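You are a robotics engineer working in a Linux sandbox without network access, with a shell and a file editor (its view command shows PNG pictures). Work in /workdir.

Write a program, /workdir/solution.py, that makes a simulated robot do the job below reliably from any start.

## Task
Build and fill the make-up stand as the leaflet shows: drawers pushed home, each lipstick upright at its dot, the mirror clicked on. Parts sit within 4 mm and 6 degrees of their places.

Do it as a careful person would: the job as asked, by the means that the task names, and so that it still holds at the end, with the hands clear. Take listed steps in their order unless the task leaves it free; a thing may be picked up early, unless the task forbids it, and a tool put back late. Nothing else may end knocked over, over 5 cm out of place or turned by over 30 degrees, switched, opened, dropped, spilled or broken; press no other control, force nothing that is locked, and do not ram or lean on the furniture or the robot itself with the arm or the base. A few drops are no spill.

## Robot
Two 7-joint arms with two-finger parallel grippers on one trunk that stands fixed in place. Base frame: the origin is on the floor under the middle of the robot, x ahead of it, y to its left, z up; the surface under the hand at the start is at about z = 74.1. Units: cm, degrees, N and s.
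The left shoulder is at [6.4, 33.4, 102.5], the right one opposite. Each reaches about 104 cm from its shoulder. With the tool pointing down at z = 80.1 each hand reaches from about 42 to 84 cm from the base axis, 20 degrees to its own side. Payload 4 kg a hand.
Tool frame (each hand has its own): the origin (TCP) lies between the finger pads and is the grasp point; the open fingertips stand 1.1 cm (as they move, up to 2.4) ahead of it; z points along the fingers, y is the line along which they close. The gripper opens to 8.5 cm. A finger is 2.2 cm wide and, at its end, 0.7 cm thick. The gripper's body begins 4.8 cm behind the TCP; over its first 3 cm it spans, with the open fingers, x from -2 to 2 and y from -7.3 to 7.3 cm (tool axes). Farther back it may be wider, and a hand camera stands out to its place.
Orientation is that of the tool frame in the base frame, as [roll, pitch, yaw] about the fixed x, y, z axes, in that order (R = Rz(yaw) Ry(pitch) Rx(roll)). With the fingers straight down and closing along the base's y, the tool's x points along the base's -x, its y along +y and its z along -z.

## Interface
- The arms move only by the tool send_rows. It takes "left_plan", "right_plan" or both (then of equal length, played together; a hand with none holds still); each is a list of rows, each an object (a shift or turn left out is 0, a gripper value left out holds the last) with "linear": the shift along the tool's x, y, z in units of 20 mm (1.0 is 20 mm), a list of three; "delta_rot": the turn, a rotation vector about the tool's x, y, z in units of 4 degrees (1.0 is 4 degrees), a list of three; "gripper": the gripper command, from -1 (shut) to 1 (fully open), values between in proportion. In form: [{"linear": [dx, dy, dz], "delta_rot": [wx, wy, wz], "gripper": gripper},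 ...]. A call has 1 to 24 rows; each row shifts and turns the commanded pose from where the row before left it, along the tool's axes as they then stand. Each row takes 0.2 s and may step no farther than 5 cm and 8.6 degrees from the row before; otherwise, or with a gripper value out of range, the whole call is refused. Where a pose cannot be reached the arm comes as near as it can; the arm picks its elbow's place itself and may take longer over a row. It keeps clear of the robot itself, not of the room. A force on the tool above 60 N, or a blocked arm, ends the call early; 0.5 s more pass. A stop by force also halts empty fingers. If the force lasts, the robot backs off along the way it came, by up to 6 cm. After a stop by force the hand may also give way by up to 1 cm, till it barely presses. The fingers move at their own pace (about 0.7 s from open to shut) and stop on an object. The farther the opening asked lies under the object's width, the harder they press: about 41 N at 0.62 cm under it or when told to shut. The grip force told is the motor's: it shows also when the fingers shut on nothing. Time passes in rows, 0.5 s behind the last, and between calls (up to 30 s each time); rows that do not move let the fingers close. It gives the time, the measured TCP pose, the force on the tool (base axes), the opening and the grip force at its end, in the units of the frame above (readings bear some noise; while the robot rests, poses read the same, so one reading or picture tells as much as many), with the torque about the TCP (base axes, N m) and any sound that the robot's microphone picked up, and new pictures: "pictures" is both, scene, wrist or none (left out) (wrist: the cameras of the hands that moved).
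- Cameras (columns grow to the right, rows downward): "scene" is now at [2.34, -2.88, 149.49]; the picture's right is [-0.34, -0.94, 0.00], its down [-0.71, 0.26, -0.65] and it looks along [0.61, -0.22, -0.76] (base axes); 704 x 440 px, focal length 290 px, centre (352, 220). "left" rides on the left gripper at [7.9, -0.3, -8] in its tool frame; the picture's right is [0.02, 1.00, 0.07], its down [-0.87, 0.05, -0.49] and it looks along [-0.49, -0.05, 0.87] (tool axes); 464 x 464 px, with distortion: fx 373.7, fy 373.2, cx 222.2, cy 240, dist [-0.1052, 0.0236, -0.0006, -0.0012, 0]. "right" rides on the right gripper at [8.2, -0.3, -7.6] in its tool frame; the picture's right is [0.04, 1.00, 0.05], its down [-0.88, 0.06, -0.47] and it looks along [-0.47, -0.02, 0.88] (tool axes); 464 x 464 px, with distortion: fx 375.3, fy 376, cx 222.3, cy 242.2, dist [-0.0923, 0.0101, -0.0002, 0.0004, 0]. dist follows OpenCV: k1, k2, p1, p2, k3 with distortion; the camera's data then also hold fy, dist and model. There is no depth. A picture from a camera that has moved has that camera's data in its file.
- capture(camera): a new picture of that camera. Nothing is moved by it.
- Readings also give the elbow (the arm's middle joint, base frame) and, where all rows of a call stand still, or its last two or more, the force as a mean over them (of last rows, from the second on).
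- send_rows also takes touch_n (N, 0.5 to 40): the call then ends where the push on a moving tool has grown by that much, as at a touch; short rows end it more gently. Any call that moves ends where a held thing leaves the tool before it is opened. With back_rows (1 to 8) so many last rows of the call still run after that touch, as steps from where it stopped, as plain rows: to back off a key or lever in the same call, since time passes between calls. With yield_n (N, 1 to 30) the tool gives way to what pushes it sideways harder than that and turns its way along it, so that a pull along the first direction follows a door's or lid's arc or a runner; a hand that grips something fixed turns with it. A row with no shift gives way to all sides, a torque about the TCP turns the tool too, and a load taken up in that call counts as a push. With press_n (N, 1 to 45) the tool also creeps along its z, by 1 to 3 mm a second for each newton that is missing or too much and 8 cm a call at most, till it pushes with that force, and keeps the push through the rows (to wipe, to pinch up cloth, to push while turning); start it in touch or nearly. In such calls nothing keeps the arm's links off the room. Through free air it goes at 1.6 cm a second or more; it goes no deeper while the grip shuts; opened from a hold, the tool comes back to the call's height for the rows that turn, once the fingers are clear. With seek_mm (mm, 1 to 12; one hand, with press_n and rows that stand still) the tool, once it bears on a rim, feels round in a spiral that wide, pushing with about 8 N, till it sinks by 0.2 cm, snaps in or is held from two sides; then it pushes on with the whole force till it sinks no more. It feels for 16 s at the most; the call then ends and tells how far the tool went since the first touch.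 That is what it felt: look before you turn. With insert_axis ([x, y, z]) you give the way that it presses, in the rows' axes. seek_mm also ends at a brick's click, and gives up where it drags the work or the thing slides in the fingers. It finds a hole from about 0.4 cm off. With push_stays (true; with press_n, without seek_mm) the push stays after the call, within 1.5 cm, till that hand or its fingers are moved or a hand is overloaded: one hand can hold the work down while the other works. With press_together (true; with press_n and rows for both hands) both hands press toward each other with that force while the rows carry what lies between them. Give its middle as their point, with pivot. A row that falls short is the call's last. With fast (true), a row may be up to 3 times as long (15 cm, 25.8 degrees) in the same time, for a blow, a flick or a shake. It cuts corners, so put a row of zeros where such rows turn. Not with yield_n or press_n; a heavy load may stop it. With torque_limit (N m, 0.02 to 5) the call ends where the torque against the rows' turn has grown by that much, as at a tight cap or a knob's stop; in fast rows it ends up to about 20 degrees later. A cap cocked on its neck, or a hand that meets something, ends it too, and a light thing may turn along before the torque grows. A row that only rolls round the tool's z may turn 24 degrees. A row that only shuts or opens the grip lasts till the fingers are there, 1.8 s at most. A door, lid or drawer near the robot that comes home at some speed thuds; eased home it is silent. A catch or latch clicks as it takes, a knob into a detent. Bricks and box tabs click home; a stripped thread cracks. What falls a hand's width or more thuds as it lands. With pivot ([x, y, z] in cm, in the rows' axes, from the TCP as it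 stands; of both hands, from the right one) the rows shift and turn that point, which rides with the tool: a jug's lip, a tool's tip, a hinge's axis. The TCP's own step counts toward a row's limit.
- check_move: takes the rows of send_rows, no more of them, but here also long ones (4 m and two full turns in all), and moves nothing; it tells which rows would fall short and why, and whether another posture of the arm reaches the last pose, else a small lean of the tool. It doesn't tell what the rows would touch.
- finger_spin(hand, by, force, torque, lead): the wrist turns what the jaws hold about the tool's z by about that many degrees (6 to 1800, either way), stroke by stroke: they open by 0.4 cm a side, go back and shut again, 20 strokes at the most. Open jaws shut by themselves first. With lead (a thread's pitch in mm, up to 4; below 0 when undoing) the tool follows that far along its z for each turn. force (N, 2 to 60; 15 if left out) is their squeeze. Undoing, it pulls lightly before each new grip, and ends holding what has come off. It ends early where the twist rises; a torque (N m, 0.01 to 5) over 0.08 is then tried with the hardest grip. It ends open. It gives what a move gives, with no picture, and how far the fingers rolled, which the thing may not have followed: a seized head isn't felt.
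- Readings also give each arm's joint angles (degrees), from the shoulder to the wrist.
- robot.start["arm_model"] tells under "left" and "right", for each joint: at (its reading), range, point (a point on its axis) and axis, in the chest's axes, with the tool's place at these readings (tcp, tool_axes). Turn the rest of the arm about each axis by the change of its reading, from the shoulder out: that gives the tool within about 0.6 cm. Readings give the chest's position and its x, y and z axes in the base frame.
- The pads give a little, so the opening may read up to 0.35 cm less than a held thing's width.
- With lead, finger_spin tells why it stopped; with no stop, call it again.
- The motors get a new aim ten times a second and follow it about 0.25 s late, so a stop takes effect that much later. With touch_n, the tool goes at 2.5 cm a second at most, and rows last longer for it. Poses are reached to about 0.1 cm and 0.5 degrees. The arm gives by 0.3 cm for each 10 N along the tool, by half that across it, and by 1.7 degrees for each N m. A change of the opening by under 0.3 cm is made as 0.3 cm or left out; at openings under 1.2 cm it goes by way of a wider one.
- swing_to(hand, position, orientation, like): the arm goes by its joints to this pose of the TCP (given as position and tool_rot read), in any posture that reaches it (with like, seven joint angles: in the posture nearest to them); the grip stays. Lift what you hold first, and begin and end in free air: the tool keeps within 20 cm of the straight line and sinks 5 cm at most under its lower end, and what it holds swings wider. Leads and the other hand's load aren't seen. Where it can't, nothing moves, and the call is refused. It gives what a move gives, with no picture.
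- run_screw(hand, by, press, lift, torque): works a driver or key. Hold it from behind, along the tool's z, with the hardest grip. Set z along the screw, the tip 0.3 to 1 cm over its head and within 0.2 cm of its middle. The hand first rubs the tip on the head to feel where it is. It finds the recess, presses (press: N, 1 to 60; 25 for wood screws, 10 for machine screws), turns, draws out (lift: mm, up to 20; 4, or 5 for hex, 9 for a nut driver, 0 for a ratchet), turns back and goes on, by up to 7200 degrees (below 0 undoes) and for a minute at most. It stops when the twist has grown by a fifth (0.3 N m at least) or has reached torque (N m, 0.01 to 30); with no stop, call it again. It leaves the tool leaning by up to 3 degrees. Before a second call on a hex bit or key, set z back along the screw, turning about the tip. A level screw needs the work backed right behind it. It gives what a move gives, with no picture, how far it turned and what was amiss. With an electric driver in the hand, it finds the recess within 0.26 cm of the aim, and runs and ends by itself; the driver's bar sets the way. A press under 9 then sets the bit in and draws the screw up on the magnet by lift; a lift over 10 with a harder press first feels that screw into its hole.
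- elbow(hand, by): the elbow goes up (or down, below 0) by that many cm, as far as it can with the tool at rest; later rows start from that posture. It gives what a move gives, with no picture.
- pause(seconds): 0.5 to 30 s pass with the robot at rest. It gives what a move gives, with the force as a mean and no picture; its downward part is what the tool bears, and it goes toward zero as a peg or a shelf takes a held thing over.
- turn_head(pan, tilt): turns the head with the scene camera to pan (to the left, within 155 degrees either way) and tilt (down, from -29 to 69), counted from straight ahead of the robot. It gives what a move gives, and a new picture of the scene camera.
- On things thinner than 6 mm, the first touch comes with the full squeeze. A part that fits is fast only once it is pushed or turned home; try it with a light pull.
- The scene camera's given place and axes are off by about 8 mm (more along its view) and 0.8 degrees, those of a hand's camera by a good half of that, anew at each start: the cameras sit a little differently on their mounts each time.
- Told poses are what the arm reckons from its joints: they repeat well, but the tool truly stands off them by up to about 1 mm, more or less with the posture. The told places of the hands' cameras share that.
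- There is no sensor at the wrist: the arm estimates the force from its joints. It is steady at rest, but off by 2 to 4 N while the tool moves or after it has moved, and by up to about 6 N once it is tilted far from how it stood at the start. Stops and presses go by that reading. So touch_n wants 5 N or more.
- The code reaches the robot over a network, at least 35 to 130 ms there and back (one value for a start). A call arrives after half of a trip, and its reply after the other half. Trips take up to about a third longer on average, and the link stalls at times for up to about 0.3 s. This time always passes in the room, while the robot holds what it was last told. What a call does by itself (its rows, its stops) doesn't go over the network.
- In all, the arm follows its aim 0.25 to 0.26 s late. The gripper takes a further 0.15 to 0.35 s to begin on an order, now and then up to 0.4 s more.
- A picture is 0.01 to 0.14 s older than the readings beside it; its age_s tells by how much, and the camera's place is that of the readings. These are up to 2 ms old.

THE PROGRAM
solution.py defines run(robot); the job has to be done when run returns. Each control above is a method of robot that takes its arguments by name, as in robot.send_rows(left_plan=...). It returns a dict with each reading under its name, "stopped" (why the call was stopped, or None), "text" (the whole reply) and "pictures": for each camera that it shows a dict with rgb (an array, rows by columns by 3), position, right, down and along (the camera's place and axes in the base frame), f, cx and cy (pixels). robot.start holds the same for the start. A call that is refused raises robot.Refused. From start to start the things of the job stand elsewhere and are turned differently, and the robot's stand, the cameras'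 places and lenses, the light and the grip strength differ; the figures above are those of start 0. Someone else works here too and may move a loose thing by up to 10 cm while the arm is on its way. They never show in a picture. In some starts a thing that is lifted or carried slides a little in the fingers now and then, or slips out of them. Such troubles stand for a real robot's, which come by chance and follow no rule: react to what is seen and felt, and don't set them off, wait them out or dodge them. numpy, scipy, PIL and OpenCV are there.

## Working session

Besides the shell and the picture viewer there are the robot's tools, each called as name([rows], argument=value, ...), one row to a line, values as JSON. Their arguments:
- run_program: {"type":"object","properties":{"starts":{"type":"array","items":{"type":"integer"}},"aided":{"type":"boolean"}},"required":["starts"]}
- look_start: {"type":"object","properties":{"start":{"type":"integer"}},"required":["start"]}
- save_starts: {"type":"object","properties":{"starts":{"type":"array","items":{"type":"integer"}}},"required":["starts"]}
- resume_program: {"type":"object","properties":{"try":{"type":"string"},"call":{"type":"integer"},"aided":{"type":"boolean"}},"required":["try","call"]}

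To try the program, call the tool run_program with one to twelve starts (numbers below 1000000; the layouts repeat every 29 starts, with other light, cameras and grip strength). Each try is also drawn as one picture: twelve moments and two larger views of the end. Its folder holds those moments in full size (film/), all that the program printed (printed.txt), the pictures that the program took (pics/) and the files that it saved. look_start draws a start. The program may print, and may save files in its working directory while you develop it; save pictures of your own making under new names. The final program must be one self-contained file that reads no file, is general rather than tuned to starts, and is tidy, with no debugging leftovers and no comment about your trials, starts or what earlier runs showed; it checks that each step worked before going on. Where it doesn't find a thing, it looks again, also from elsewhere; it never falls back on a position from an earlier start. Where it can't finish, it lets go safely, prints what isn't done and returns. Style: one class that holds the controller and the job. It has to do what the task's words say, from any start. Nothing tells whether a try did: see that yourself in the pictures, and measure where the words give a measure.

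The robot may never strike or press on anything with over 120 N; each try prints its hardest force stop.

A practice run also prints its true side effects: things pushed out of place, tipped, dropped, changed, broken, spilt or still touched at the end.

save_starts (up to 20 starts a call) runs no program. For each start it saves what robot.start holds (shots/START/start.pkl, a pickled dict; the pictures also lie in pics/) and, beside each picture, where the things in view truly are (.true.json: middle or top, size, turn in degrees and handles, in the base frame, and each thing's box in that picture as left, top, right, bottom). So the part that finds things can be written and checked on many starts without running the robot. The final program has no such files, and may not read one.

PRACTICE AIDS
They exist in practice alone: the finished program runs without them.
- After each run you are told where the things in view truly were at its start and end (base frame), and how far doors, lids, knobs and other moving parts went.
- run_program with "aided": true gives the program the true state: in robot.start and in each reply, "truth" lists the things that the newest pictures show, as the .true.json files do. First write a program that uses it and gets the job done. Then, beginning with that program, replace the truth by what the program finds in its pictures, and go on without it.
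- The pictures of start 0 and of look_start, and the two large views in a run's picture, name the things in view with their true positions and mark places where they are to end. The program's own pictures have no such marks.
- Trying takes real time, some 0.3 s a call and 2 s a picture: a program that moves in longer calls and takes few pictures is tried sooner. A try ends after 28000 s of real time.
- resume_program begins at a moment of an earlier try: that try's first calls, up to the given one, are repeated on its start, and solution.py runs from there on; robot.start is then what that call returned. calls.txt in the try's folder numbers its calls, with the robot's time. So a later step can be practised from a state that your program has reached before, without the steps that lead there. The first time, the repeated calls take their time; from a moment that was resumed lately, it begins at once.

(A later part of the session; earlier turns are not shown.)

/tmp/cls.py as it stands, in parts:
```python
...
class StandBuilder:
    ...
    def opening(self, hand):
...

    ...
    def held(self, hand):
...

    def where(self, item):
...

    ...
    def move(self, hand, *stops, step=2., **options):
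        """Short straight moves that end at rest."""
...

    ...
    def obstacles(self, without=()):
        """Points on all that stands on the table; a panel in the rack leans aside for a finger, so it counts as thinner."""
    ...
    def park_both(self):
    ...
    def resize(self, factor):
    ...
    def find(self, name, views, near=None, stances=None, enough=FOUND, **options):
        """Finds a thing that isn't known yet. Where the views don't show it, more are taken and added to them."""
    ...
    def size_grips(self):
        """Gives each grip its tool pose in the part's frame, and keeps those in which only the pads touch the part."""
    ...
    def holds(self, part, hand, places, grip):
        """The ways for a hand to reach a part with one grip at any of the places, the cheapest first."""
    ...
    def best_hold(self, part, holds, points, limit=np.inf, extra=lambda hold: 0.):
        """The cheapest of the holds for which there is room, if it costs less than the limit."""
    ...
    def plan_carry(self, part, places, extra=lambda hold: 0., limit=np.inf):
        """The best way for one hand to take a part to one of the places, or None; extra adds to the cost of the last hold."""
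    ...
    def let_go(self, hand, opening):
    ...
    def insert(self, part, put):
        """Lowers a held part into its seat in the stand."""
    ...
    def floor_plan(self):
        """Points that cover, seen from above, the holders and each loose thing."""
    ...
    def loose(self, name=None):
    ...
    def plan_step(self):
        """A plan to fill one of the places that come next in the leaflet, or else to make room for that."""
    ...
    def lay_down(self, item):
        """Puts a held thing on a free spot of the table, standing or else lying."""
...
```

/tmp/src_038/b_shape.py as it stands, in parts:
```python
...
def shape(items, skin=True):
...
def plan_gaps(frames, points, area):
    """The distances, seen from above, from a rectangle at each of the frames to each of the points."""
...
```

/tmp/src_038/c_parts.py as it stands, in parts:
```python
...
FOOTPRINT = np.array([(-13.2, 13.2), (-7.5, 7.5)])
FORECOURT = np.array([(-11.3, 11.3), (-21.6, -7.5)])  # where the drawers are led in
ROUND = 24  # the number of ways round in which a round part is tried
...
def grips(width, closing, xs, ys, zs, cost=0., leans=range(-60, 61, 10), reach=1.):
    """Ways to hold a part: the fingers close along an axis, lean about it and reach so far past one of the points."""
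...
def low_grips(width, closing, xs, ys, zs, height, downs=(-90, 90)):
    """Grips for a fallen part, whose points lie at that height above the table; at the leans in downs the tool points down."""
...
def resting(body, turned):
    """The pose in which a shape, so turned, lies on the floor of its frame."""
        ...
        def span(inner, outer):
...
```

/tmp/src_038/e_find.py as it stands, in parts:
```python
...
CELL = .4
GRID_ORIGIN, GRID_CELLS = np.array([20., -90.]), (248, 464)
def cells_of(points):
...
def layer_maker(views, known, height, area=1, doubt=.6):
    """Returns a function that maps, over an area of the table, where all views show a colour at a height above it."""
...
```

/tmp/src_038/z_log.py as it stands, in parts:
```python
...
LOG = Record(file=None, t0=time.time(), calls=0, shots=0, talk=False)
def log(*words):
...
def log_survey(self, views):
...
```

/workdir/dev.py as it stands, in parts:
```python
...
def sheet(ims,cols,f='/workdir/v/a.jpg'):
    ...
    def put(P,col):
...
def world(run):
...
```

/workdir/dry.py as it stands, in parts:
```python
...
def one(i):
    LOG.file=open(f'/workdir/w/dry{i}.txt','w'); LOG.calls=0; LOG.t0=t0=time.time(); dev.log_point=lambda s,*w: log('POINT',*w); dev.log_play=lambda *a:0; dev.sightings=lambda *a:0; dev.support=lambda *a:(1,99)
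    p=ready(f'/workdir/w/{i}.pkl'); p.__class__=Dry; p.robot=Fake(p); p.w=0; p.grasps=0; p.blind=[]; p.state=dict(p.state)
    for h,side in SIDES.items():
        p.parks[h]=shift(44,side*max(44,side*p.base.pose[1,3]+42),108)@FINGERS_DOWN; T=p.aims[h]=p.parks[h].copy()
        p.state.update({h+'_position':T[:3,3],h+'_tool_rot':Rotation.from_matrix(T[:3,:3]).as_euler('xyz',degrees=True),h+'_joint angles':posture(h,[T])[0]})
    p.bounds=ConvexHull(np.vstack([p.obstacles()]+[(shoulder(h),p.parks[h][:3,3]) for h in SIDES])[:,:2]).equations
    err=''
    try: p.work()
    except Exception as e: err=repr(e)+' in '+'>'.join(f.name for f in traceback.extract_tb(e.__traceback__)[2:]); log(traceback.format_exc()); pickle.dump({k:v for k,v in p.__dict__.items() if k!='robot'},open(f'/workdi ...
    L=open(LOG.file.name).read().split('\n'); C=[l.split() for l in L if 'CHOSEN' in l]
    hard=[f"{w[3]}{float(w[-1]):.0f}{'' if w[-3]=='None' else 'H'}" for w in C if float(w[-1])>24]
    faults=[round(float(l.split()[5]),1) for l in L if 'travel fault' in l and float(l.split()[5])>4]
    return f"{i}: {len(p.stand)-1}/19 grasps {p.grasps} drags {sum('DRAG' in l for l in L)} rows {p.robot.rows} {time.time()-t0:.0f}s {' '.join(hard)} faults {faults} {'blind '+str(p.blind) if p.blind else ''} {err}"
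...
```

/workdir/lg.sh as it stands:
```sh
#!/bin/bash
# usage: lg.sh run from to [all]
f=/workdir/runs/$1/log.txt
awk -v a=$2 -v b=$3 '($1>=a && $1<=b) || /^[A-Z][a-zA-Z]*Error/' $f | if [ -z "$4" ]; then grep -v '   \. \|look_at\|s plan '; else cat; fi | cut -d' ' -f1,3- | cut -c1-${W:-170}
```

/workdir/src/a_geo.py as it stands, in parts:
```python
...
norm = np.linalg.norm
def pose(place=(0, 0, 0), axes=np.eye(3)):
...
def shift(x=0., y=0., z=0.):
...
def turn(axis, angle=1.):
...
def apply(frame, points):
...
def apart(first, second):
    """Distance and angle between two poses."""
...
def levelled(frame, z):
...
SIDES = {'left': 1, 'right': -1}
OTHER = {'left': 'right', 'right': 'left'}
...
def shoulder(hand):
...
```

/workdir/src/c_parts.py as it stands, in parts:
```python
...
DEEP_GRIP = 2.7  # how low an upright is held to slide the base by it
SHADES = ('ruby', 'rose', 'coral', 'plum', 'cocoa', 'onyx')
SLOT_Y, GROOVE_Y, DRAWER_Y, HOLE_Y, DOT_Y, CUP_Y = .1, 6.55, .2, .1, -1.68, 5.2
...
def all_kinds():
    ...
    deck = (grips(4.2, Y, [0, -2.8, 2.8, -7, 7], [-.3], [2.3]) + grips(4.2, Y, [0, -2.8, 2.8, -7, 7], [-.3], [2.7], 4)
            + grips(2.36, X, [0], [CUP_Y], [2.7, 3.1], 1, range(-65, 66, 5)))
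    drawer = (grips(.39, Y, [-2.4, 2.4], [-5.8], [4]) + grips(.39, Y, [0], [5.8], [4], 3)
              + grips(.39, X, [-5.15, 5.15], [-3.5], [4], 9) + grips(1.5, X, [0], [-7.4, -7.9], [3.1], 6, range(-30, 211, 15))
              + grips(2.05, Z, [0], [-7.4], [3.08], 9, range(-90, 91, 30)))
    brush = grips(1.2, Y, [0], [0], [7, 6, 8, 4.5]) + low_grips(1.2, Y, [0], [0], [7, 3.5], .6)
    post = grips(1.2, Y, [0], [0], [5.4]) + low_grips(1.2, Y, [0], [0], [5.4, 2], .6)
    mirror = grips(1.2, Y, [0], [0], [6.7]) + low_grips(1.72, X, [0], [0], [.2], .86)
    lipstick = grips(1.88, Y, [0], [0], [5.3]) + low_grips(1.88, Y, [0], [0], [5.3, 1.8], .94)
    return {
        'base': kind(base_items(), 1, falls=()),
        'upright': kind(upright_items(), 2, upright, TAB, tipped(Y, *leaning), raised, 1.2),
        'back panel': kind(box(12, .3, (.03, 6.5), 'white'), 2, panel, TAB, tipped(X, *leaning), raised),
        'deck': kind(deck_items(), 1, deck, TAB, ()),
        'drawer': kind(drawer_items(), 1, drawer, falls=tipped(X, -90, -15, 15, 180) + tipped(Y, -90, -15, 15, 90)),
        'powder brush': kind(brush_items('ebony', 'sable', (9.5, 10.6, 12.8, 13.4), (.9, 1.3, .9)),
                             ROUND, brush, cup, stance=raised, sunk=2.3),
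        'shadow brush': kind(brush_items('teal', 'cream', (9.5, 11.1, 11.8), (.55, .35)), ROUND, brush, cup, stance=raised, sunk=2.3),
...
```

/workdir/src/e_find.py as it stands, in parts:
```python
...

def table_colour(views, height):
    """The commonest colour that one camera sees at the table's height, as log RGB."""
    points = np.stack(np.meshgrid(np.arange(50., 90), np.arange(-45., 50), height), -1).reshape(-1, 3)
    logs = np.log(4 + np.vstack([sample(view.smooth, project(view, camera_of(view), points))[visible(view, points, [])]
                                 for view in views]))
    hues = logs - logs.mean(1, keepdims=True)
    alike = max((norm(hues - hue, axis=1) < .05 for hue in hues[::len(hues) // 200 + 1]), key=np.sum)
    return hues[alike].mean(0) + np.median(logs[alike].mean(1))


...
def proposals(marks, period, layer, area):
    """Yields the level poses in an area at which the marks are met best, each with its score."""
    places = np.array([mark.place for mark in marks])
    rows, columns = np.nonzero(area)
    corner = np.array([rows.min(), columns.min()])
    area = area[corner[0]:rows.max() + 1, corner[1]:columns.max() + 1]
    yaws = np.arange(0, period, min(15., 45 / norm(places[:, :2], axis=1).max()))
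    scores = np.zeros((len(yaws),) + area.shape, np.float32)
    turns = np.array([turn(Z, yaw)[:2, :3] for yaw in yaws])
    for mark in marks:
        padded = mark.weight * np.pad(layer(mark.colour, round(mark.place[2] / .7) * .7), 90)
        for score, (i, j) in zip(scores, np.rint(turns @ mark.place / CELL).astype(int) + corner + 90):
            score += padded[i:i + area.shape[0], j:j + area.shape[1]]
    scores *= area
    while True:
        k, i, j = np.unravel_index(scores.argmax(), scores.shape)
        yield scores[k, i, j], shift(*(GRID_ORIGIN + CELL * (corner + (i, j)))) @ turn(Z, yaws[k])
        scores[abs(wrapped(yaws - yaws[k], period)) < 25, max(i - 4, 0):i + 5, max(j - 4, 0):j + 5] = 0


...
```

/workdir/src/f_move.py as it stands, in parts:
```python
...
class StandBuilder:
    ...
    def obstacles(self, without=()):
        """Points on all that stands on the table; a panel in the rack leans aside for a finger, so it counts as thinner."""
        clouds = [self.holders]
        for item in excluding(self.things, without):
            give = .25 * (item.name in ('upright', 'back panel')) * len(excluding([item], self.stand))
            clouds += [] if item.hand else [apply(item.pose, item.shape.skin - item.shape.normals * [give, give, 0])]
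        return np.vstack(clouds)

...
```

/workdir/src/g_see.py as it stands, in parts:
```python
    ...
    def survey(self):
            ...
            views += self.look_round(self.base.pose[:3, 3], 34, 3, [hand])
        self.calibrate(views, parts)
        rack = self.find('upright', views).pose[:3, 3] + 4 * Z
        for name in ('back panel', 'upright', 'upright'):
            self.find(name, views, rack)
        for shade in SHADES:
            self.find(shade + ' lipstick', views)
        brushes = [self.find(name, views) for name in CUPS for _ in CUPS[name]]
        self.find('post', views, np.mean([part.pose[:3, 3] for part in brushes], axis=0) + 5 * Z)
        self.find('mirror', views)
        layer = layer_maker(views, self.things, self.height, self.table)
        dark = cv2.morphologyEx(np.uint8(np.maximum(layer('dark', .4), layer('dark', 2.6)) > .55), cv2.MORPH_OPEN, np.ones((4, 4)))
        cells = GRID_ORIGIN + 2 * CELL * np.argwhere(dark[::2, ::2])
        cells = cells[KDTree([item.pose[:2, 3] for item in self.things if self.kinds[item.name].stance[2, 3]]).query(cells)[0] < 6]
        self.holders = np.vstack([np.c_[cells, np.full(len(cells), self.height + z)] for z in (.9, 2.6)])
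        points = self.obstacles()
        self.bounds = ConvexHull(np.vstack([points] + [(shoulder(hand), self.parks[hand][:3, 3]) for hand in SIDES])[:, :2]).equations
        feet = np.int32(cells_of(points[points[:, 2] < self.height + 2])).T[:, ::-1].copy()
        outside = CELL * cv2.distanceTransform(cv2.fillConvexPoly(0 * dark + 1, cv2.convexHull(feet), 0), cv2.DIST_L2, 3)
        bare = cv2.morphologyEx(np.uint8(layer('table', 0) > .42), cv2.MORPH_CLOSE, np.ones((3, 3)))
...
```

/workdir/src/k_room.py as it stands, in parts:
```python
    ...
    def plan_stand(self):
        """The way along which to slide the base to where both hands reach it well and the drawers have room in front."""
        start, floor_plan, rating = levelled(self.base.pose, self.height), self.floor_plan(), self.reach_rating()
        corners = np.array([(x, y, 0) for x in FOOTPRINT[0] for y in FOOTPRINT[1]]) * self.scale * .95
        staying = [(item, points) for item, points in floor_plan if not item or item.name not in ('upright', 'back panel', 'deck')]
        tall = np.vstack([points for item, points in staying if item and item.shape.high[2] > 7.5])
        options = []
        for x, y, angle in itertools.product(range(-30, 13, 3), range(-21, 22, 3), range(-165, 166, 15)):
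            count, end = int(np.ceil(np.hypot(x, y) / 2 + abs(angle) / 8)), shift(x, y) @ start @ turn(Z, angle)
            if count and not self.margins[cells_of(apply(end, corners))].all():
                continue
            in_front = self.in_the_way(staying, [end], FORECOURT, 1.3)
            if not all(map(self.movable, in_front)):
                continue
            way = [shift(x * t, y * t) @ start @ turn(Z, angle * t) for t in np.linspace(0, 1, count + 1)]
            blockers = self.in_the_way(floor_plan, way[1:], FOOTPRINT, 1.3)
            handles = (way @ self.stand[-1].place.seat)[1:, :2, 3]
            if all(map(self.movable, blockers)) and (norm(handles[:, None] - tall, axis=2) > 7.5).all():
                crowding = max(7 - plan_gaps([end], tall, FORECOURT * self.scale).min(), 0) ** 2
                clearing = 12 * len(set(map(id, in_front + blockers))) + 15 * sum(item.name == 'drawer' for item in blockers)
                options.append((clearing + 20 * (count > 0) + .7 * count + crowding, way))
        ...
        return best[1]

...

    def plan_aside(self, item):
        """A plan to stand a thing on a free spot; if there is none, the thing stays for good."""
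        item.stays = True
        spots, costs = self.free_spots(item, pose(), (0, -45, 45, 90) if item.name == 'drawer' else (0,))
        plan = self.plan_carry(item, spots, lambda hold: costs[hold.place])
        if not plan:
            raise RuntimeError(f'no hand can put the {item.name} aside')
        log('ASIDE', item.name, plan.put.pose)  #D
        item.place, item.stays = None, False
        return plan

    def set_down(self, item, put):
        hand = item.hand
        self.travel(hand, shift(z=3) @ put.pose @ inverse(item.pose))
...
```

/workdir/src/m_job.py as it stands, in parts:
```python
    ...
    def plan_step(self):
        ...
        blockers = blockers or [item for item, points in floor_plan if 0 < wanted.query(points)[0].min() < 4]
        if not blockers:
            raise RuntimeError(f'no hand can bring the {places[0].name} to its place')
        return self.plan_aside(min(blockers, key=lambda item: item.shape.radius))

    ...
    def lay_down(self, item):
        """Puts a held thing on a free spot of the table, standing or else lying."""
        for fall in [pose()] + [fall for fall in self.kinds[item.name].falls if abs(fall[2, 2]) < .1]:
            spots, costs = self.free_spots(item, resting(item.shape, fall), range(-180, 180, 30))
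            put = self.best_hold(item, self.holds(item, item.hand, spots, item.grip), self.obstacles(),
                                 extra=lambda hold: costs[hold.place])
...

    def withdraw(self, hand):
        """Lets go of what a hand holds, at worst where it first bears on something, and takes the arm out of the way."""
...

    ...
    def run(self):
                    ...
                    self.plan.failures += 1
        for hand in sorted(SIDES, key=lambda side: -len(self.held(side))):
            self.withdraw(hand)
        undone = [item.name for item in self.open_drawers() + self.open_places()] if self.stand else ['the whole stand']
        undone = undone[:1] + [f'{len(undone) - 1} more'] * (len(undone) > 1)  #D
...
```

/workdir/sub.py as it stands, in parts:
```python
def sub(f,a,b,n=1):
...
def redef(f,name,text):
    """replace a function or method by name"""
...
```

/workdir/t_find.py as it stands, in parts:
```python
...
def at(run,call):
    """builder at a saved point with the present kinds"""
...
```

View /workdir/v/a.jpg

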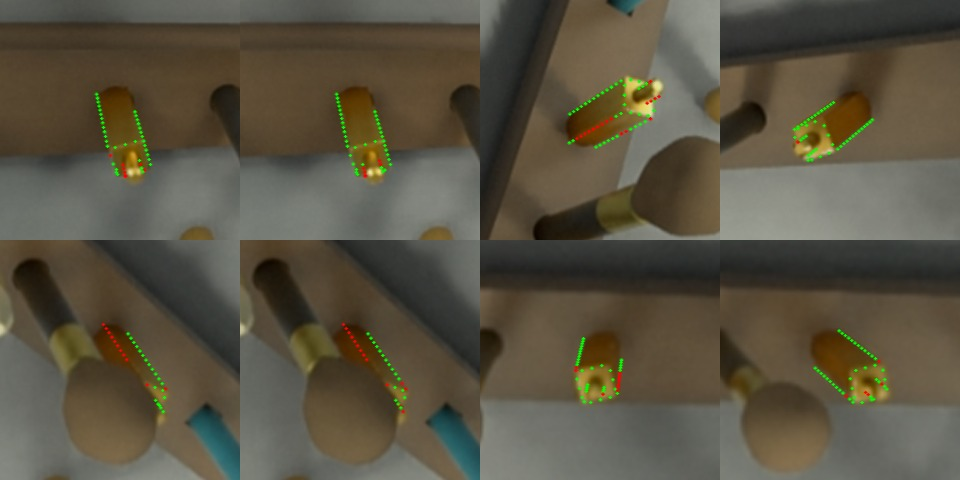

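```bash
cd /workdir && cat > /tmp/e3.py <<'E'
from sub import *
sub('e',"period)) < 25, max(i","period)) < min(25, period / 8), max(i")
sub('g',"""        self.find('post', views, np.mean([part.pose[:3, 3] for part in brushes], axis=0) + 5 * Z)
        self.find('mirror', views)
""","""        self.find('mirror', views)
        self.find('post', views, np.mean([part.pose[:3, 3] for part in brushes], axis=0) + 5 * Z, enough=.3)
""")
sub('c',"""    lipstick = grips(1.88, Y, [0], [0], [5.3]) + low_grips(1.88, Y, [0], [0], [5.3, 1.8], .94)
""","""    lipstick = (grips(1.88, Y, [0], [0], [5.3]) + low_grips(1.88, Y, [0], [0], [5.3, 1.8], .94)
                + grips(1.88, Y, [0], [0], [3.5], 16, (-105, -90, -75, 75, 90, 105), .35))
""")
redef('k','free_spots','''
    def free_spots(self, item, fall):
        """Poses of a thing, so tipped, on the free table, out of the stand's way and off its forecourt, and their costs."""
        others, stance = KDTree(np.vstack([points for other, points in self.floor_plan() if other is not item])), resting(item.shape, fall)
        outline, way = np.unique(np.round(apply(stance, item.shape.skin) * [1, 1, 0]), axis=0), self.way or [self.base.pose]
        here, options = levelled(self.where(item), self.height), []
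        angles = (0,) if self.kinds[item.name].symmetry == ROUND and fall[2, 2] > .9 else range(-180, 180, 45)
        for x, y in itertools.product(range(40, 96, 2), range(-60, 61, 2)):
            for angle in angles if others.query((x, y))[0] > 2.5 else ():
                spot = pose((x, y, self.height), here[:3, :3]) @ turn(Z, angle)
                points = apply(spot, outline)[:, :2]
                inland = self.margins[cells_of(points)].min()
                gap = inland > 1.5 and min(others.query(points)[0].min(), plan_gaps(way, points, FOOTPRINT * self.scale).min(),
                                           plan_gaps(way[-1:], points, FORECOURT * self.scale).min() + 3 * bool(item.hand))
                if gap > 1.8:
                    stretch = min(norm((spot[:3, 3] - shoulder(hand))[:2]) for hand in SIDES if item.hand != OTHER[hand])
                    options.append((spot @ stance, 30 / min(gap, 6) + .15 * apart(here, spot)[0] + .02 * abs(angle)
                                    + .6 * max(10 - inland, 0) + .5 * max(abs(stretch - 52) - 12, 0)))
        if not options:
            raise RuntimeError(f'there is no room for the {item.name}')
        return zip(*sorted(options, key=lambda option: option[1])[:240:1 + min(len(options) // 60, 3)])

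    def rests(self, item):
        """The turns with which a thing can rest on the table: standing, and else lying."""
        return [pose()] + [fall for fall in self.kinds[item.name].falls if abs(fall[2, 2]) < .1]
''')
redef('k','plan_aside','''
    def plan_aside(self, item):
        """A plan to put a thing on a free spot; if there is none, the thing stays for good."""
        item.stays = True
        for fall in self.rests(item)[:1 if item.pose[2, 2] > .9 else None]:
            spots, costs = self.free_spots(item, fall)
            plan = self.plan_carry(item, spots, lambda hold: costs[hold.place])
            if plan:
                log('ASIDE', item.name, plan.put.pose)  #D
                item.place, item.stays = None, False
                return plan
        raise RuntimeError(f'no hand can put the {item.name} aside')
''')
sub('m',"""        for fall in [pose()] + [fall for fall in self.kinds[item.name].falls if abs(fall[2, 2]) < .1]:
            spots, costs = self.free_spots(item, resting(item.shape, fall), range(-180, 180, 30))
""","""        for fall in self.rests(item):
            spots, costs = self.free_spots(item, fall)
""")
sub('m',"""        if not blockers:
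            raise RuntimeError(f'no hand can bring""","""        blockers = blockers or [item for item in self.loose(places[0].name) if not item.stays]
        if not blockers:
            raise RuntimeError(f'no hand can bring""")
redef('m','withdraw','''
    def withdraw(self):
        """Lets go of what the hands hold, at worst where it first bears on something, and takes the arms out of the way."""
        for hand in SIDES:
            for item in self.held(hand):
                with contextlib.suppress(*self.troubles):
                    self.lay_down(item)
            with contextlib.suppress(*self.troubles):
                if self.held(hand):
                    self.move(hand, shift(z=self.height + 3 - self.aims[hand][2, 3]) @ self.aims[hand], step=.5, touch_n=7)
                    self.let_go(hand, self.opening(hand) + 2)
        with contextlib.suppress(*self.troubles):
            self.park_both()
''')
sub('m',"""        for hand in sorted(SIDES, key=lambda side: -len(self.held(side))):
            self.withdraw(hand)
""","""        self.withdraw()
""")
E
cp -r src /tmp/src_039; PYTHONPATH=. python /tmp/e3.py; cat > /tmp/t1.py <<'E'
import sys; sys.path.insert(0,'/workdir')
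from t_find import *
LOG.talk=True
for run,call,name in (('038_start29',666,'coral lipstick'),('038_start32',559,'plum lipstick')):
    p=at(run,call); p.size_grips()
    for k in range(3):
        plan=p.plan_step()
        if plan.part.place: break
        plan.part.pose=plan.put.pose
E
python /tmp/t1.py; grep -n "MISHAP\|REFOUND\|DROPPED" runs/038_start35/log.txt | cut -c1-200
```

```text
0 1s plan coral lipstick None
0 3s plan coral lipstick None
0 4s plan coral lipstick None
0 8s plan coral lipstick right [0 0 3.5] -90 24.83 2.10 right [0 0 3.5] -90 18.81 4.20 meet None cost 43.64
0 8s ASIDE coral lipstick [60.61 -27.62 74.98 6.4 90 0]
0 8s plan coral lipstick None
0 11s plan coral lipstick right [0 0 1.8] -90 22.52 4.20 left [0 0 5.3] -10 1.98 4.20 meet [63.46 -2.51 91.5 10.2 49.6 91.3] cost 52.37
0 11s CHOSEN coral lipstick right [0 0 1.8] -90 22.52 4.20 left [0 0 5.3] -10 1.98 4.20 meet [63.46 -2.51 91.5 10.2 49.6 91.3] cost 52.37
0 11s plan plum lipstick None
0 13s plan plum lipstick None
0 14s plan plum lipstick None
0 15s plan plum lipstick right [0 0 3.5] -90 27.38 2.10 right [0 0 3.5] -90 18.82 4.20 meet None cost 46.20
0 15s ASIDE plum lipstick [66.33 -48.96 74.86 -60.5 90 0]
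0 16s plan plum lipstick right [0 0 5.3] 60 34.71 4.20 right [0 0 5.3] 60 23.38 2.10 meet None cost 58.08
0 18s plan plum lipstick right [0 0 1.8] -90 21.28 4.20 left [0 0 5.3] 0 0.57 4.20 meet [48 -3.4 92.67 0 74.6 90] cost 47.77
0 18s CHOSEN plum lipstick right [0 0 1.8] -90 21.28 4.20 left [0 0 5.3] 0 0.57 4.20 meet [48 -3.4 92.67 0 74.6 90] cost 47.77
77:56 151s DROPPED upright [59.78 52.69 86.62 -0.2 -15 99.8]
78:56 151s MISHAP the upright has slipped out of the fingers work>advance>carry_out>fetch>lift>check_held
134:105 208s REFOUND upright [60.22 50.29 74.04 -0.1 21.1 100.7]
142:115 221s REFOUND back panel [54.52 73.12 74.25 85.7 0 7.6]
260:219 433s MISHAP the upright is not where it was work>advance>approach
317:270 488s REFOUND upright [60.92 47.99 74.3 1.7 62.6 101]
329:280 500s MISHAP the fingers met something on their way to the upright work>advance>carry_out>fetch>grasp
385:323 549s MISHAP the fingers met something on their way to the upright work>advance>carry_out>fetch>grasp
456:379 617s MISHAP no hand can bring the upright to its place work>advance>plan_step/tmp/cls.py:961: UserWarning: Gimbal lock detected. Setting third angle to zero since it is not possible to uniquely determine all angles.
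  log('ASIDE', item.name, plan.put.pose)  #D
```

```bash
cd /workdir && ./lg.sh 038_start35 265 380 | grep -v "still\|look_at\|POINT" | cut -c1-200; ls runs/038_start35/fit_02[7-9]* runs/038_start35/fit_03*; python - <<'E'
import cv2,glob,numpy as np
f=sorted(glob.glob('/workdir/runs/038_start35/fit_0270*'))[0]; im=cv2.imread(f); cv2.imwrite('/workdir/v/a.jpg',cv2.resize(im,None,fx=.5,fy=.5,interpolation=cv2.INTER_AREA))
E
```

```text
270 likeliest upright 0.79 1 [60.92 47.99 74.3]
270 REFOUND upright [60.92 47.99 74.3 1.7 62.6 101]
270 CHOSEN upright left [0 0 6.95] -10 15.79 1.50 left [0 0 6.95] -10 4.17 3.20 meet None cost 19.96
275 measure upright 0.81 [-0.01 0.01 -0.01 0.11 0.17 -0.05]
280 MISHAP the fingers met something on their way to the upright work>advance>carry_out>fetch>grasp
316 measure base 0.80 [0 0.01 0 -0.06 0.07 -0.03] [0.02 -0.04 -0.02 0.01 0.07 0.04] [0 -0.02 0.04 0.02 -0.04 -0.04] [0 0.03 -0.04 0.03 0.01 -0.01]
316 CHOSEN upright left [0 0 7.7] -10 25.75 2.20 left [0 0 7.7] -10 15.69 3.20 meet None cost 41.43
320 measure upright 0.82 [0 0 0 -0.03 -0.06 -0.03]
323 MISHAP the fingers met something on their way to the upright work>advance>carry_out>fetch>grasp
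359 measure base 0.80 [-0.02 0.01 -0.01 -0.04 0.04 -0.03] [0.02 -0.04 0 0.03 0.08 0.03] [0.02 -0.01 0.05 0.02 -0.02 -0.02] [0 0.04 0 0.02 0.03 -0.04]
359 ASIDE drawer [68 36 73.95 0 0 33.8]
363 measure drawer 0.82 [0 0 -0.01 -0.06 0.01 0.01]
373 measure drawer 0.84 [-0.03 -0.01 -0.03 0.05 0.23 0.07] [-0.02 0.06 0.01 -0.07 0.03 0.07]
379 MISHAP no hand can bring the upright to its place work>advance>plan_step
runs/038_start35/fit_0270_refound.jpg
runs/038_start35/fit_0275_upright.jpg
runs/038_start35/fit_0316_base.jpg
runs/038_start35/fit_0320_upright.jpg
runs/038_start35/fit_0359_base.jpg
runs/038_start35/fit_0363_drawer.jpg
runs/038_start35/fit_0373_drawer.jpg
```

View /workdir/v/a.jpg

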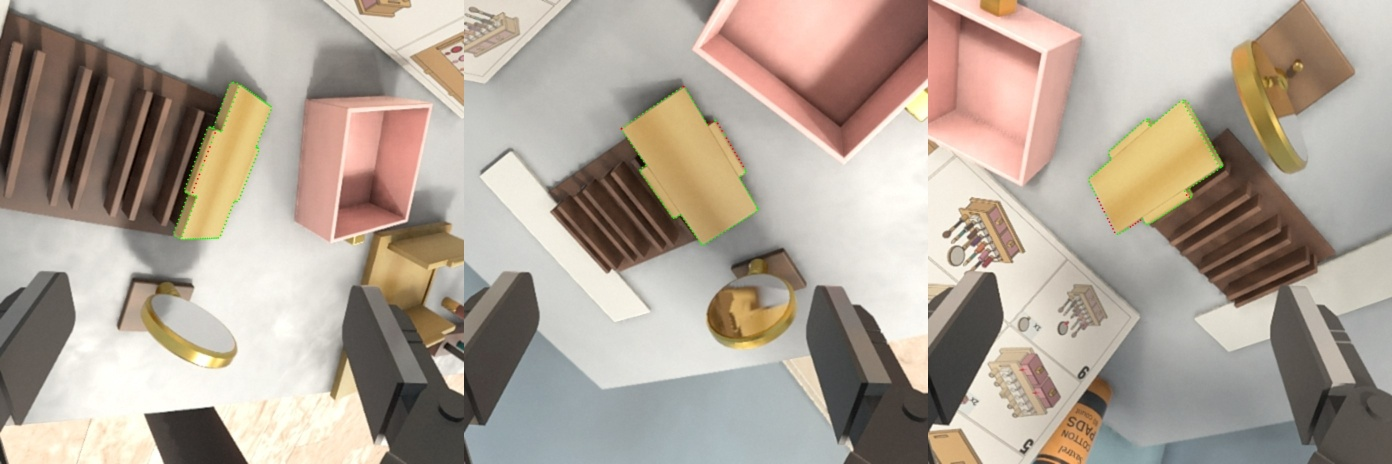

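```bash
cd /workdir && W=230 ./lg.sh 038_start35 274 281 all | grep -v POINT; W=230 ./lg.sh 038_start35 319 324 all | grep -v POINT; cat > /tmp/t1.py <<'E'
import sys; sys.path.insert(0,'/workdir')
from t_find import *
import glob
print(sorted(int(f.split('_')[-1][:-4]) for f in glob.glob('/workdir/runs/038_start35/state_*')))
p=at('038_start35',270); p.size_grips(); part=p.loose('upright')[0]; pts=p.obstacles([part]); log(p.height,part.pose)
for hand in SIDES:
    for g in p.kinds['upright'].grips:
        H=p.holds(part,hand,[part.pose],g); b=p.best_hold(part,H,pts)
        if b or g.closing[2] and H: log(hand,g.point,g.lean,g.reach,len(H),*((b.cost,b.opening,(b.pose@g.frame)) if b else ()))
E
python /tmp/t1.py
```

```text
274    . l 25 [57.3 61.16 81.32] err [-0.03 0.07 -0.01] 0.21 F [-0.8 3.8 -2] open 1.48  
275 measure upright 0.81 [-0.01 0.01 -0.01 0.11 0.17 -0.05]
276    . l 6 [58.1 58.87 79.98] err [-0.04 0.09 0.06] 0.32 F [0.4 3.1 -1.5] open 1.48  
277    . l 2 [58.08 58.85 79.84] err [-0.09 0.13 -0.04] 0.28 F [0.4 2.7 -2.4] open 1.48  
278    . l 2 [58.14 58.78 80.01] err [-0.07 0.11 0.07] 0.23 F [0.6 3.4 -1.2] open 1.48  
279    . l 4 [59.02 56.94 79.3] err [-0.51 1.8 1.22] 1.11 F [-0.4 1.9 -0.6] open 1.48 {'touch_n': 9} stopped in row 3 (left hand): touch; the commanded pose now lies on the row's line, as far along as the tool got
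280    . l 4 [57.22 61.18 81.16] err [-0.04 0.05 0] 0.39 F [0.5 2.2 0.6] open 1.48  
280 MISHAP the fingers met something on their way to the upright work>advance>carry_out>fetch>grasp
319    . l 16 [56.98 60.84 81.84] err [0.12 0.03 0.12] 0.22 F [-0.8 3.3 -0.3] open 2.20  
320 measure upright 0.82 [0 0 0 -0.03 -0.06 -0.03]
321    . l 6 [57.78 58.35 80.69] err [0.09 -0.05 0.17] 0.28 F [0.8 3.2 -1.3] open 2.20  
322    . l 4 [59.29 55.29 79.38] err [0.09 0.28 0.82] 0.21 F [-0.2 1.7 0.9] open 2.20 {'touch_n': 9} stopped in row 4 (left hand): touch; the commanded pose now lies on the row's line, as far along as the tool got
323    . l 5 [56.67 60.69 81.74] err [-0.02 0.03 -0.09] 0.21 F [-0.6 2.3 -0.9] open 2.20  
323 MISHAP the fingers met something on their way to the upright work>advance>carry_out>fetch>grasp
[44, 56, 115, 144, 168, 185, 215, 219, 270, 280, 316, 323, 359, 379]
0 1s 73.95 [60.92 47.99 74.3 1.7 62.6 101]
0 1s left [0 0 6.2] -10 1.00 1 28.57 1.10 [59.6 54.6 77.8 117.2 -3.8 18.4]
0 1s left [0 0 6.2] 0 1.00 2 31.87 1.50 [59.85 54.66 77.8 117.4 0.8 9.5]
0 1s left [0 0 6.2] 10 1.00 1 32.51 1.10 [59.6 54.6 77.8 -117.2 3.8 -161.6]
0 1s left [0 -2 6.2] 0 1.00 2 46.00 2.20 [57.89 54.33 77.83 -117.4 -0.8 -170.5]
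0 1s left [0 -2 6.2] 10 1.00 1 40.15 1.50 [57.64 54.27 77.82 -117.2 3.8 -161.6]
0 1s left [0 2 6.2] -10 1.00 1 36.40 1.50 [57.64 54.27 77.82 117.2 -3.8 18.4]
0 1s left [0 2 6.2] 0 1.00 2 42.40 2.20 [57.89 54.33 77.83 117.4 0.8 9.5]
0 1s left [0 0 6.95] -20 1.00 1 26.71 1.10 [59.27 55.15 78.11 116.2 -8.3 27.4]
0 1s left [0 0 6.95] -10 1.00 1 22.57 1.50 [59.5 55.25 78.14 117.2 -3.8 18.4]
0 1s left [0 0 6.95] 0 1.00 2 31.22 2.20 [59.74 55.31 78.15 117.4 0.8 9.5]
0 1s left [0 0 6.95] 10 1.00 1 26.46 1.50 [59.5 55.25 78.14 -117.2 3.8 -161.6]
0 1s left [0 0 6.95] 20 1.00 1 30.31 1.10 [59.27 55.15 78.11 -116.2 8.3 -152.6]
0 1s left [0 0 7.7] -30 1.00 1 37.74 1.10 [58.95 55.68 78.41 114.6 -12.6 36.6]
0 1s left [0 0 7.7] -20 1.00 1 33.97 2.20 [59.16 55.81 78.46 116.2 -8.3 27.4]
0 1s left [0 0 7.7] -10 1.00 1 35.55 2.20 [59.39 55.9 78.48 117.2 -3.8 18.4]
0 1s left [0 0 7.7] 0 1.00 2 45.37 2.20 [59.64 55.96 78.49 117.4 0.8 9.5]
0 1s left [0 0 7.7] 10 1.00 1 39.34 2.20 [59.39 55.9 78.48 -117.2 3.8 -161.6]
0 1s left [0 0 7.7] 20 1.00 1 37.57 2.20 [59.16 55.81 78.46 -116.2 8.3 -152.6]
0 1s left [0 0 7.7] 30 1.00 1 41.34 1.10 [58.95 55.68 78.41 -114.6 12.6 -143.4]
0 1s left [0 -4.2 3.7] -90 0.24 1
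0 1s left [0 -4.2 3.7] -90 0.24 1
0 1s left [0 4.2 3.7] -90 0.24 1 18.57 8.20 [56.43 49.74 77.58 -152.6 0.8 9.5]
0 1s left [0 4.2 3.7] -90 0.24 1 15.47 8.20 [56.43 49.74 77.58 152.6 -0.8 -170.5]
0 1s left [0 -4.2 3.7] -105 -0.05 1
0 1s left [0 -4.2 3.7] -105 -0.05 1
0 1s left [0 4.2 3.7] -105 -0.05 1 22.72 8.20 [55.94 49.56 77.78 -151.8 -12.5 2.5]
0 1s left [0 4.2 3.7] -105 -0.05 1 19.32 8.20 [55.94 49.56 77.78 151.8 12.5 -177.5]
0 1s left [0 -4.2 3.7] -75 -0.05 1
0 1s left [0 4.2 3.7] -75 -0.05 1 26.59 6.50 [56.97 49.73 77.76 -151.7 14.1 16.6]
0 1s left [0 4.2 3.7] -75 -0.05 1 27.69 6.50 [56.97 49.73 77.76 151.7 -14.1 -163.4]
0 1s left [0 4.2 3.7] -120 -0.36 1
0 1s left [0 4.2 3.7] -120 -0.36 1 31.41 8.20 [55.31 49.42 77.85 149.3 25.6 174.7]
0 1s left [0 -4.2 3.7] 90 0.24 1 18.57 8.20 [56.43 49.74 77.58 -152.6 0.8 9.5]
0 1s left [0 -4.2 3.7] 90 0.24 1 15.47 8.20 [56.43 49.74 77.58 152.6 -0.8 -170.5]
0 1s left [0 4.2 3.7] 90 0.24 1
0 1s left [0 4.2 3.7] 90 0.24 1
0 1s left [0 -4.2 3.7] 75 -0.05 1 22.72 8.20 [55.94 49.56 77.78 -151.8 -12.5 2.5]
0 1s left [0 -4.2 3.7] 75 -0.05 1 19.32 8.20 [55.94 49.56 77.78 151.8 12.5 -177.5]
0 1s left [0 4.2 3.7] 75 -0.05 1
0 1s left [0 4.2 3.7] 75 -0.05 1
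0 1s left [0 -4.2 3.7] 105 -0.05 1 26.59 6.50 [56.97 49.73 77.76 -151.7 14.1 16.6]
0 1s left [0 -4.2 3.7] 105 -0.05 1 27.69 6.50 [56.97 49.73 77.76 151.7 -14.1 -163.4]
0 1s left [0 4.2 3.7] 105 -0.05 1
0 1s left [0 -4.2 3.7] 60 -0.36 1
0 1s left [0 -4.2 3.7] 60 -0.36 1 31.41 8.20 [55.31 49.42 77.85 149.3 25.6 174.7]
```

```bash
cd /workdir && cat > /tmp/t1.py <<'E'
import sys; sys.path.insert(0,'/workdir')
from t_find import *
ims=[]
for run in ('038_start35','038_start28','038_start29','038_start31','038_start32','038_start39','038_start44','038_start53'):
    p=world(run); c=np.mean([t.pose[:2,3] for t in p.things if t.name in('upright','back panel')],0); im=np.full((300,300,3),60,np.uint8)
    for P,col,r in [(p.holders,(0,0,255),3)]+[(apply(t.pose,t.shape.skin),(0,255,255),1) for t in p.things]:
        for u in np.int32(150-(P[:,:2]-c)*10): cv2.circle(im,(int(u[1]),int(u[0])),r,col,-1)
    ims.append(im)
sheet(ims,4)
E
python /tmp/t1.py
```

```text
(no output)
```

View /workdir/v/a.jpg

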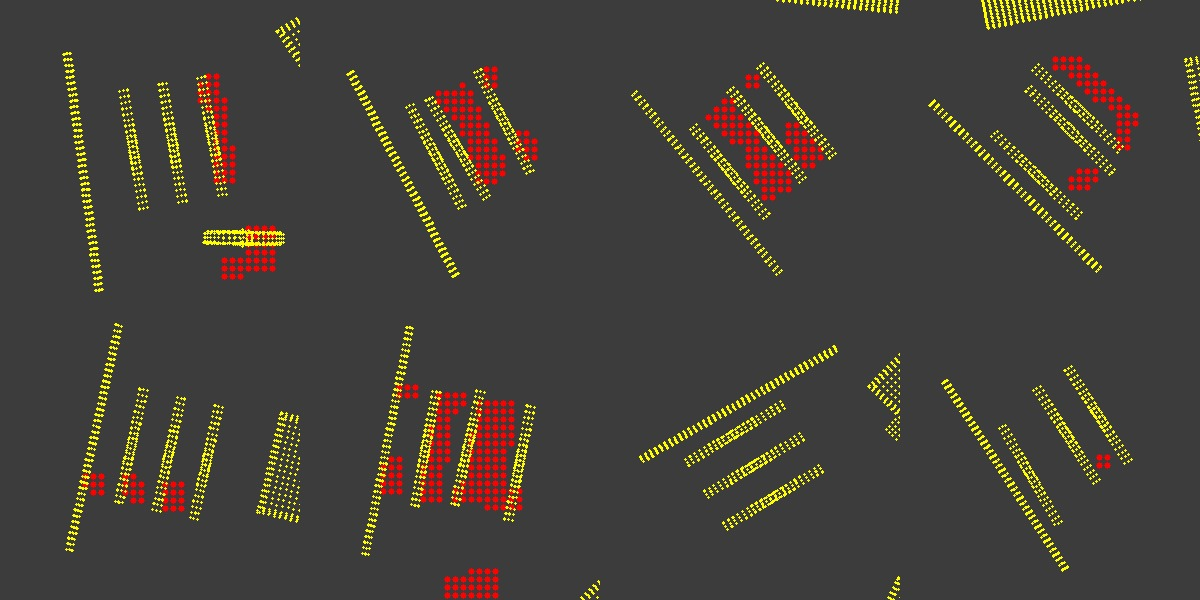

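```bash
cd /workdir && cat > /tmp/e4.py <<'E'
from sub import *
sub('e','''def table_colour(views''','''def distance_map(points):
    """How far each cell lies outside the area that the points span."""
    hull = cv2.convexHull(np.int32(cells_of(points)).T[:, ::-1].copy())
    return CELL * cv2.distanceTransform(cv2.fillConvexPoly(np.ones(GRID_CELLS, np.uint8), hull, 0), cv2.DIST_L2, 3)


def table_colour(views''')
s=open('/workdir/src/g_see.py').read()
i=s.index("        layer = layer_maker(views, self.things, self.height, self.table)\n        dark")
s=s[:i]+'''        self.map_table(views)
        log_survey(self, views)  #D

    def map_table(self, views):
        """Maps the holders, of which the rack is hidden by its panels, the area of the job and the usable table top."""
        layer = layer_maker(views, self.things, self.height, self.table)
        dark = cv2.morphologyEx(np.uint8(np.maximum(layer('dark', .4), layer('dark', 2.6)) > .55), cv2.MORPH_OPEN, np.ones((4, 4)))
        dark |= distance_map(np.vstack([apply(panel.pose, panel.shape.skin[norm(panel.shape.skin, axis=1) < 3.5])
                                        for panel in self.things if panel.name in PANELS])) < 1.4
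        cells = GRID_ORIGIN + 2 * CELL * np.argwhere(dark[::2, ::2])
        cells = cells[KDTree([item.pose[:2, 3] for item in self.things if self.kinds[item.name].stance[2, 3]]).query(cells)[0] < 6]
        self.holders = np.vstack([np.c_[cells, np.full(len(cells), self.height + z)] for z in (.9, 2.6)])
        points = self.obstacles()
        self.bounds = ConvexHull(np.vstack([points] + [(shoulder(hand), self.parks[hand][:3, 3]) for hand in SIDES])[:, :2]).equations
        outside = distance_map(points[points[:, 2] < self.height + 2])
        bare = cv2.morphologyEx(np.uint8(layer('table', 0) > .42), cv2.MORPH_CLOSE, np.ones((3, 3)))
        self.margins = CELL * cv2.distanceTransform((outside < 1.5) | bare & (outside < 11), cv2.DIST_L2, 3)
        self.table = (outside < 3) | self.table & (outside < 25)
'''
open('/workdir/src/g_see.py','w').write(s)
sub('c',"SHADES = (","PANELS = ('upright', 'back panel')\nSHADES = (")
sub('f',"(item.name in ('upright', 'back panel'))","(item.name in PANELS)")
sub('k',"not in ('upright', 'back panel', 'deck')","not in (*PANELS, 'deck')")
sub('dry.py',"    p.bounds=","""    c=GRID_ORIGIN+2*CELL*np.argwhere((distance_map(np.vstack([apply(t.pose,t.shape.skin[norm(t.shape.skin,axis=1)<3.5]) for t in p.things if t.name in PANELS]))<1.4)[::2,::2]); p.holders=np.vstack([p.holders]+[np.c_[c,np.full(len(c),p.height+z)] for z in (.9,2.6)])
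    p.bounds=""")
E
PYTHONPATH=. python /tmp/e4.py; python build.py; for i in 17 19 22 23 27; do cp runs/037_start$i/world.pkl w/$i.pkl; done; cp runs/038_start28/world.pkl w/28.pkl; timeout 575 python dry.py
```

```text
2324 lines
0: 19/19 grasps 21 drags 1 rows 2828 36s  faults []  
1: 19/19 grasps 23 drags 1 rows 3156 39s drawer36H faults []  
2: 19/19 grasps 20 drags 1 rows 2955 44s  faults []  
3: 19/19 grasps 22 drags 1 rows 3004 37s  faults []  
4: 19/19 grasps 24 drags 1 rows 3371 45s drawer36H drawer39H faults []  
5: 19/19 grasps 20 drags 1 rows 2692 36s deck27 faults [5.3]  
6: 19/19 grasps 20 drags 1 rows 2820 36s  faults []  
7: 19/19 grasps 23 drags 1 rows 3047 41s  faults []  
8: 19/19 grasps 20 drags 1 rows 2813 45s drawer34 faults []  
9: 19/19 grasps 23 drags 1 rows 3398 47s deck44H drawer39H faults []  
10: 19/19 grasps 20 drags 0 rows 2790 35s back28H faults []  
11: 19/19 grasps 22 drags 1 rows 3182 48s drawer37 faults []  
12: 19/19 grasps 22 drags 2 rows 3182 41s  faults []  
13: 19/19 grasps 22 drags 1 rows 3191 49s drawer33 drawer39H faults []  
14: 19/19 grasps 20 drags 1 rows 2826 44s  faults []  
15: 19/19 grasps 22 drags 1 rows 3088 43s drawer38H faults [] blind ['powder brush'] 
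16: 19/19 grasps 21 drags 1 rows 3053 39s  faults []  
17: 19/19 grasps 20 drags 1 rows 2668 41s  faults []  
18: 19/19 grasps 20 drags 1 rows 2674 45s  faults []  
19: 19/19 grasps 22 drags 1 rows 3478 45s back30H faults []  
20: 19/19 grasps 20 drags 1 rows 2619 39s  faults [6.5]  
21: 19/19 grasps 21 drags 1 rows 2906 49s deck54H faults [5.1]  
22: 19/19 grasps 21 drags 1 rows 3011 44s  faults []  
23: 19/19 grasps 21 drags 1 rows 2844 49s  faults [5.2]  
24: 19/19 grasps 19 drags 0 rows 2842 43s  faults []  
25: 19/19 grasps 19 drags 0 rows 2746 39s  faults []  
```

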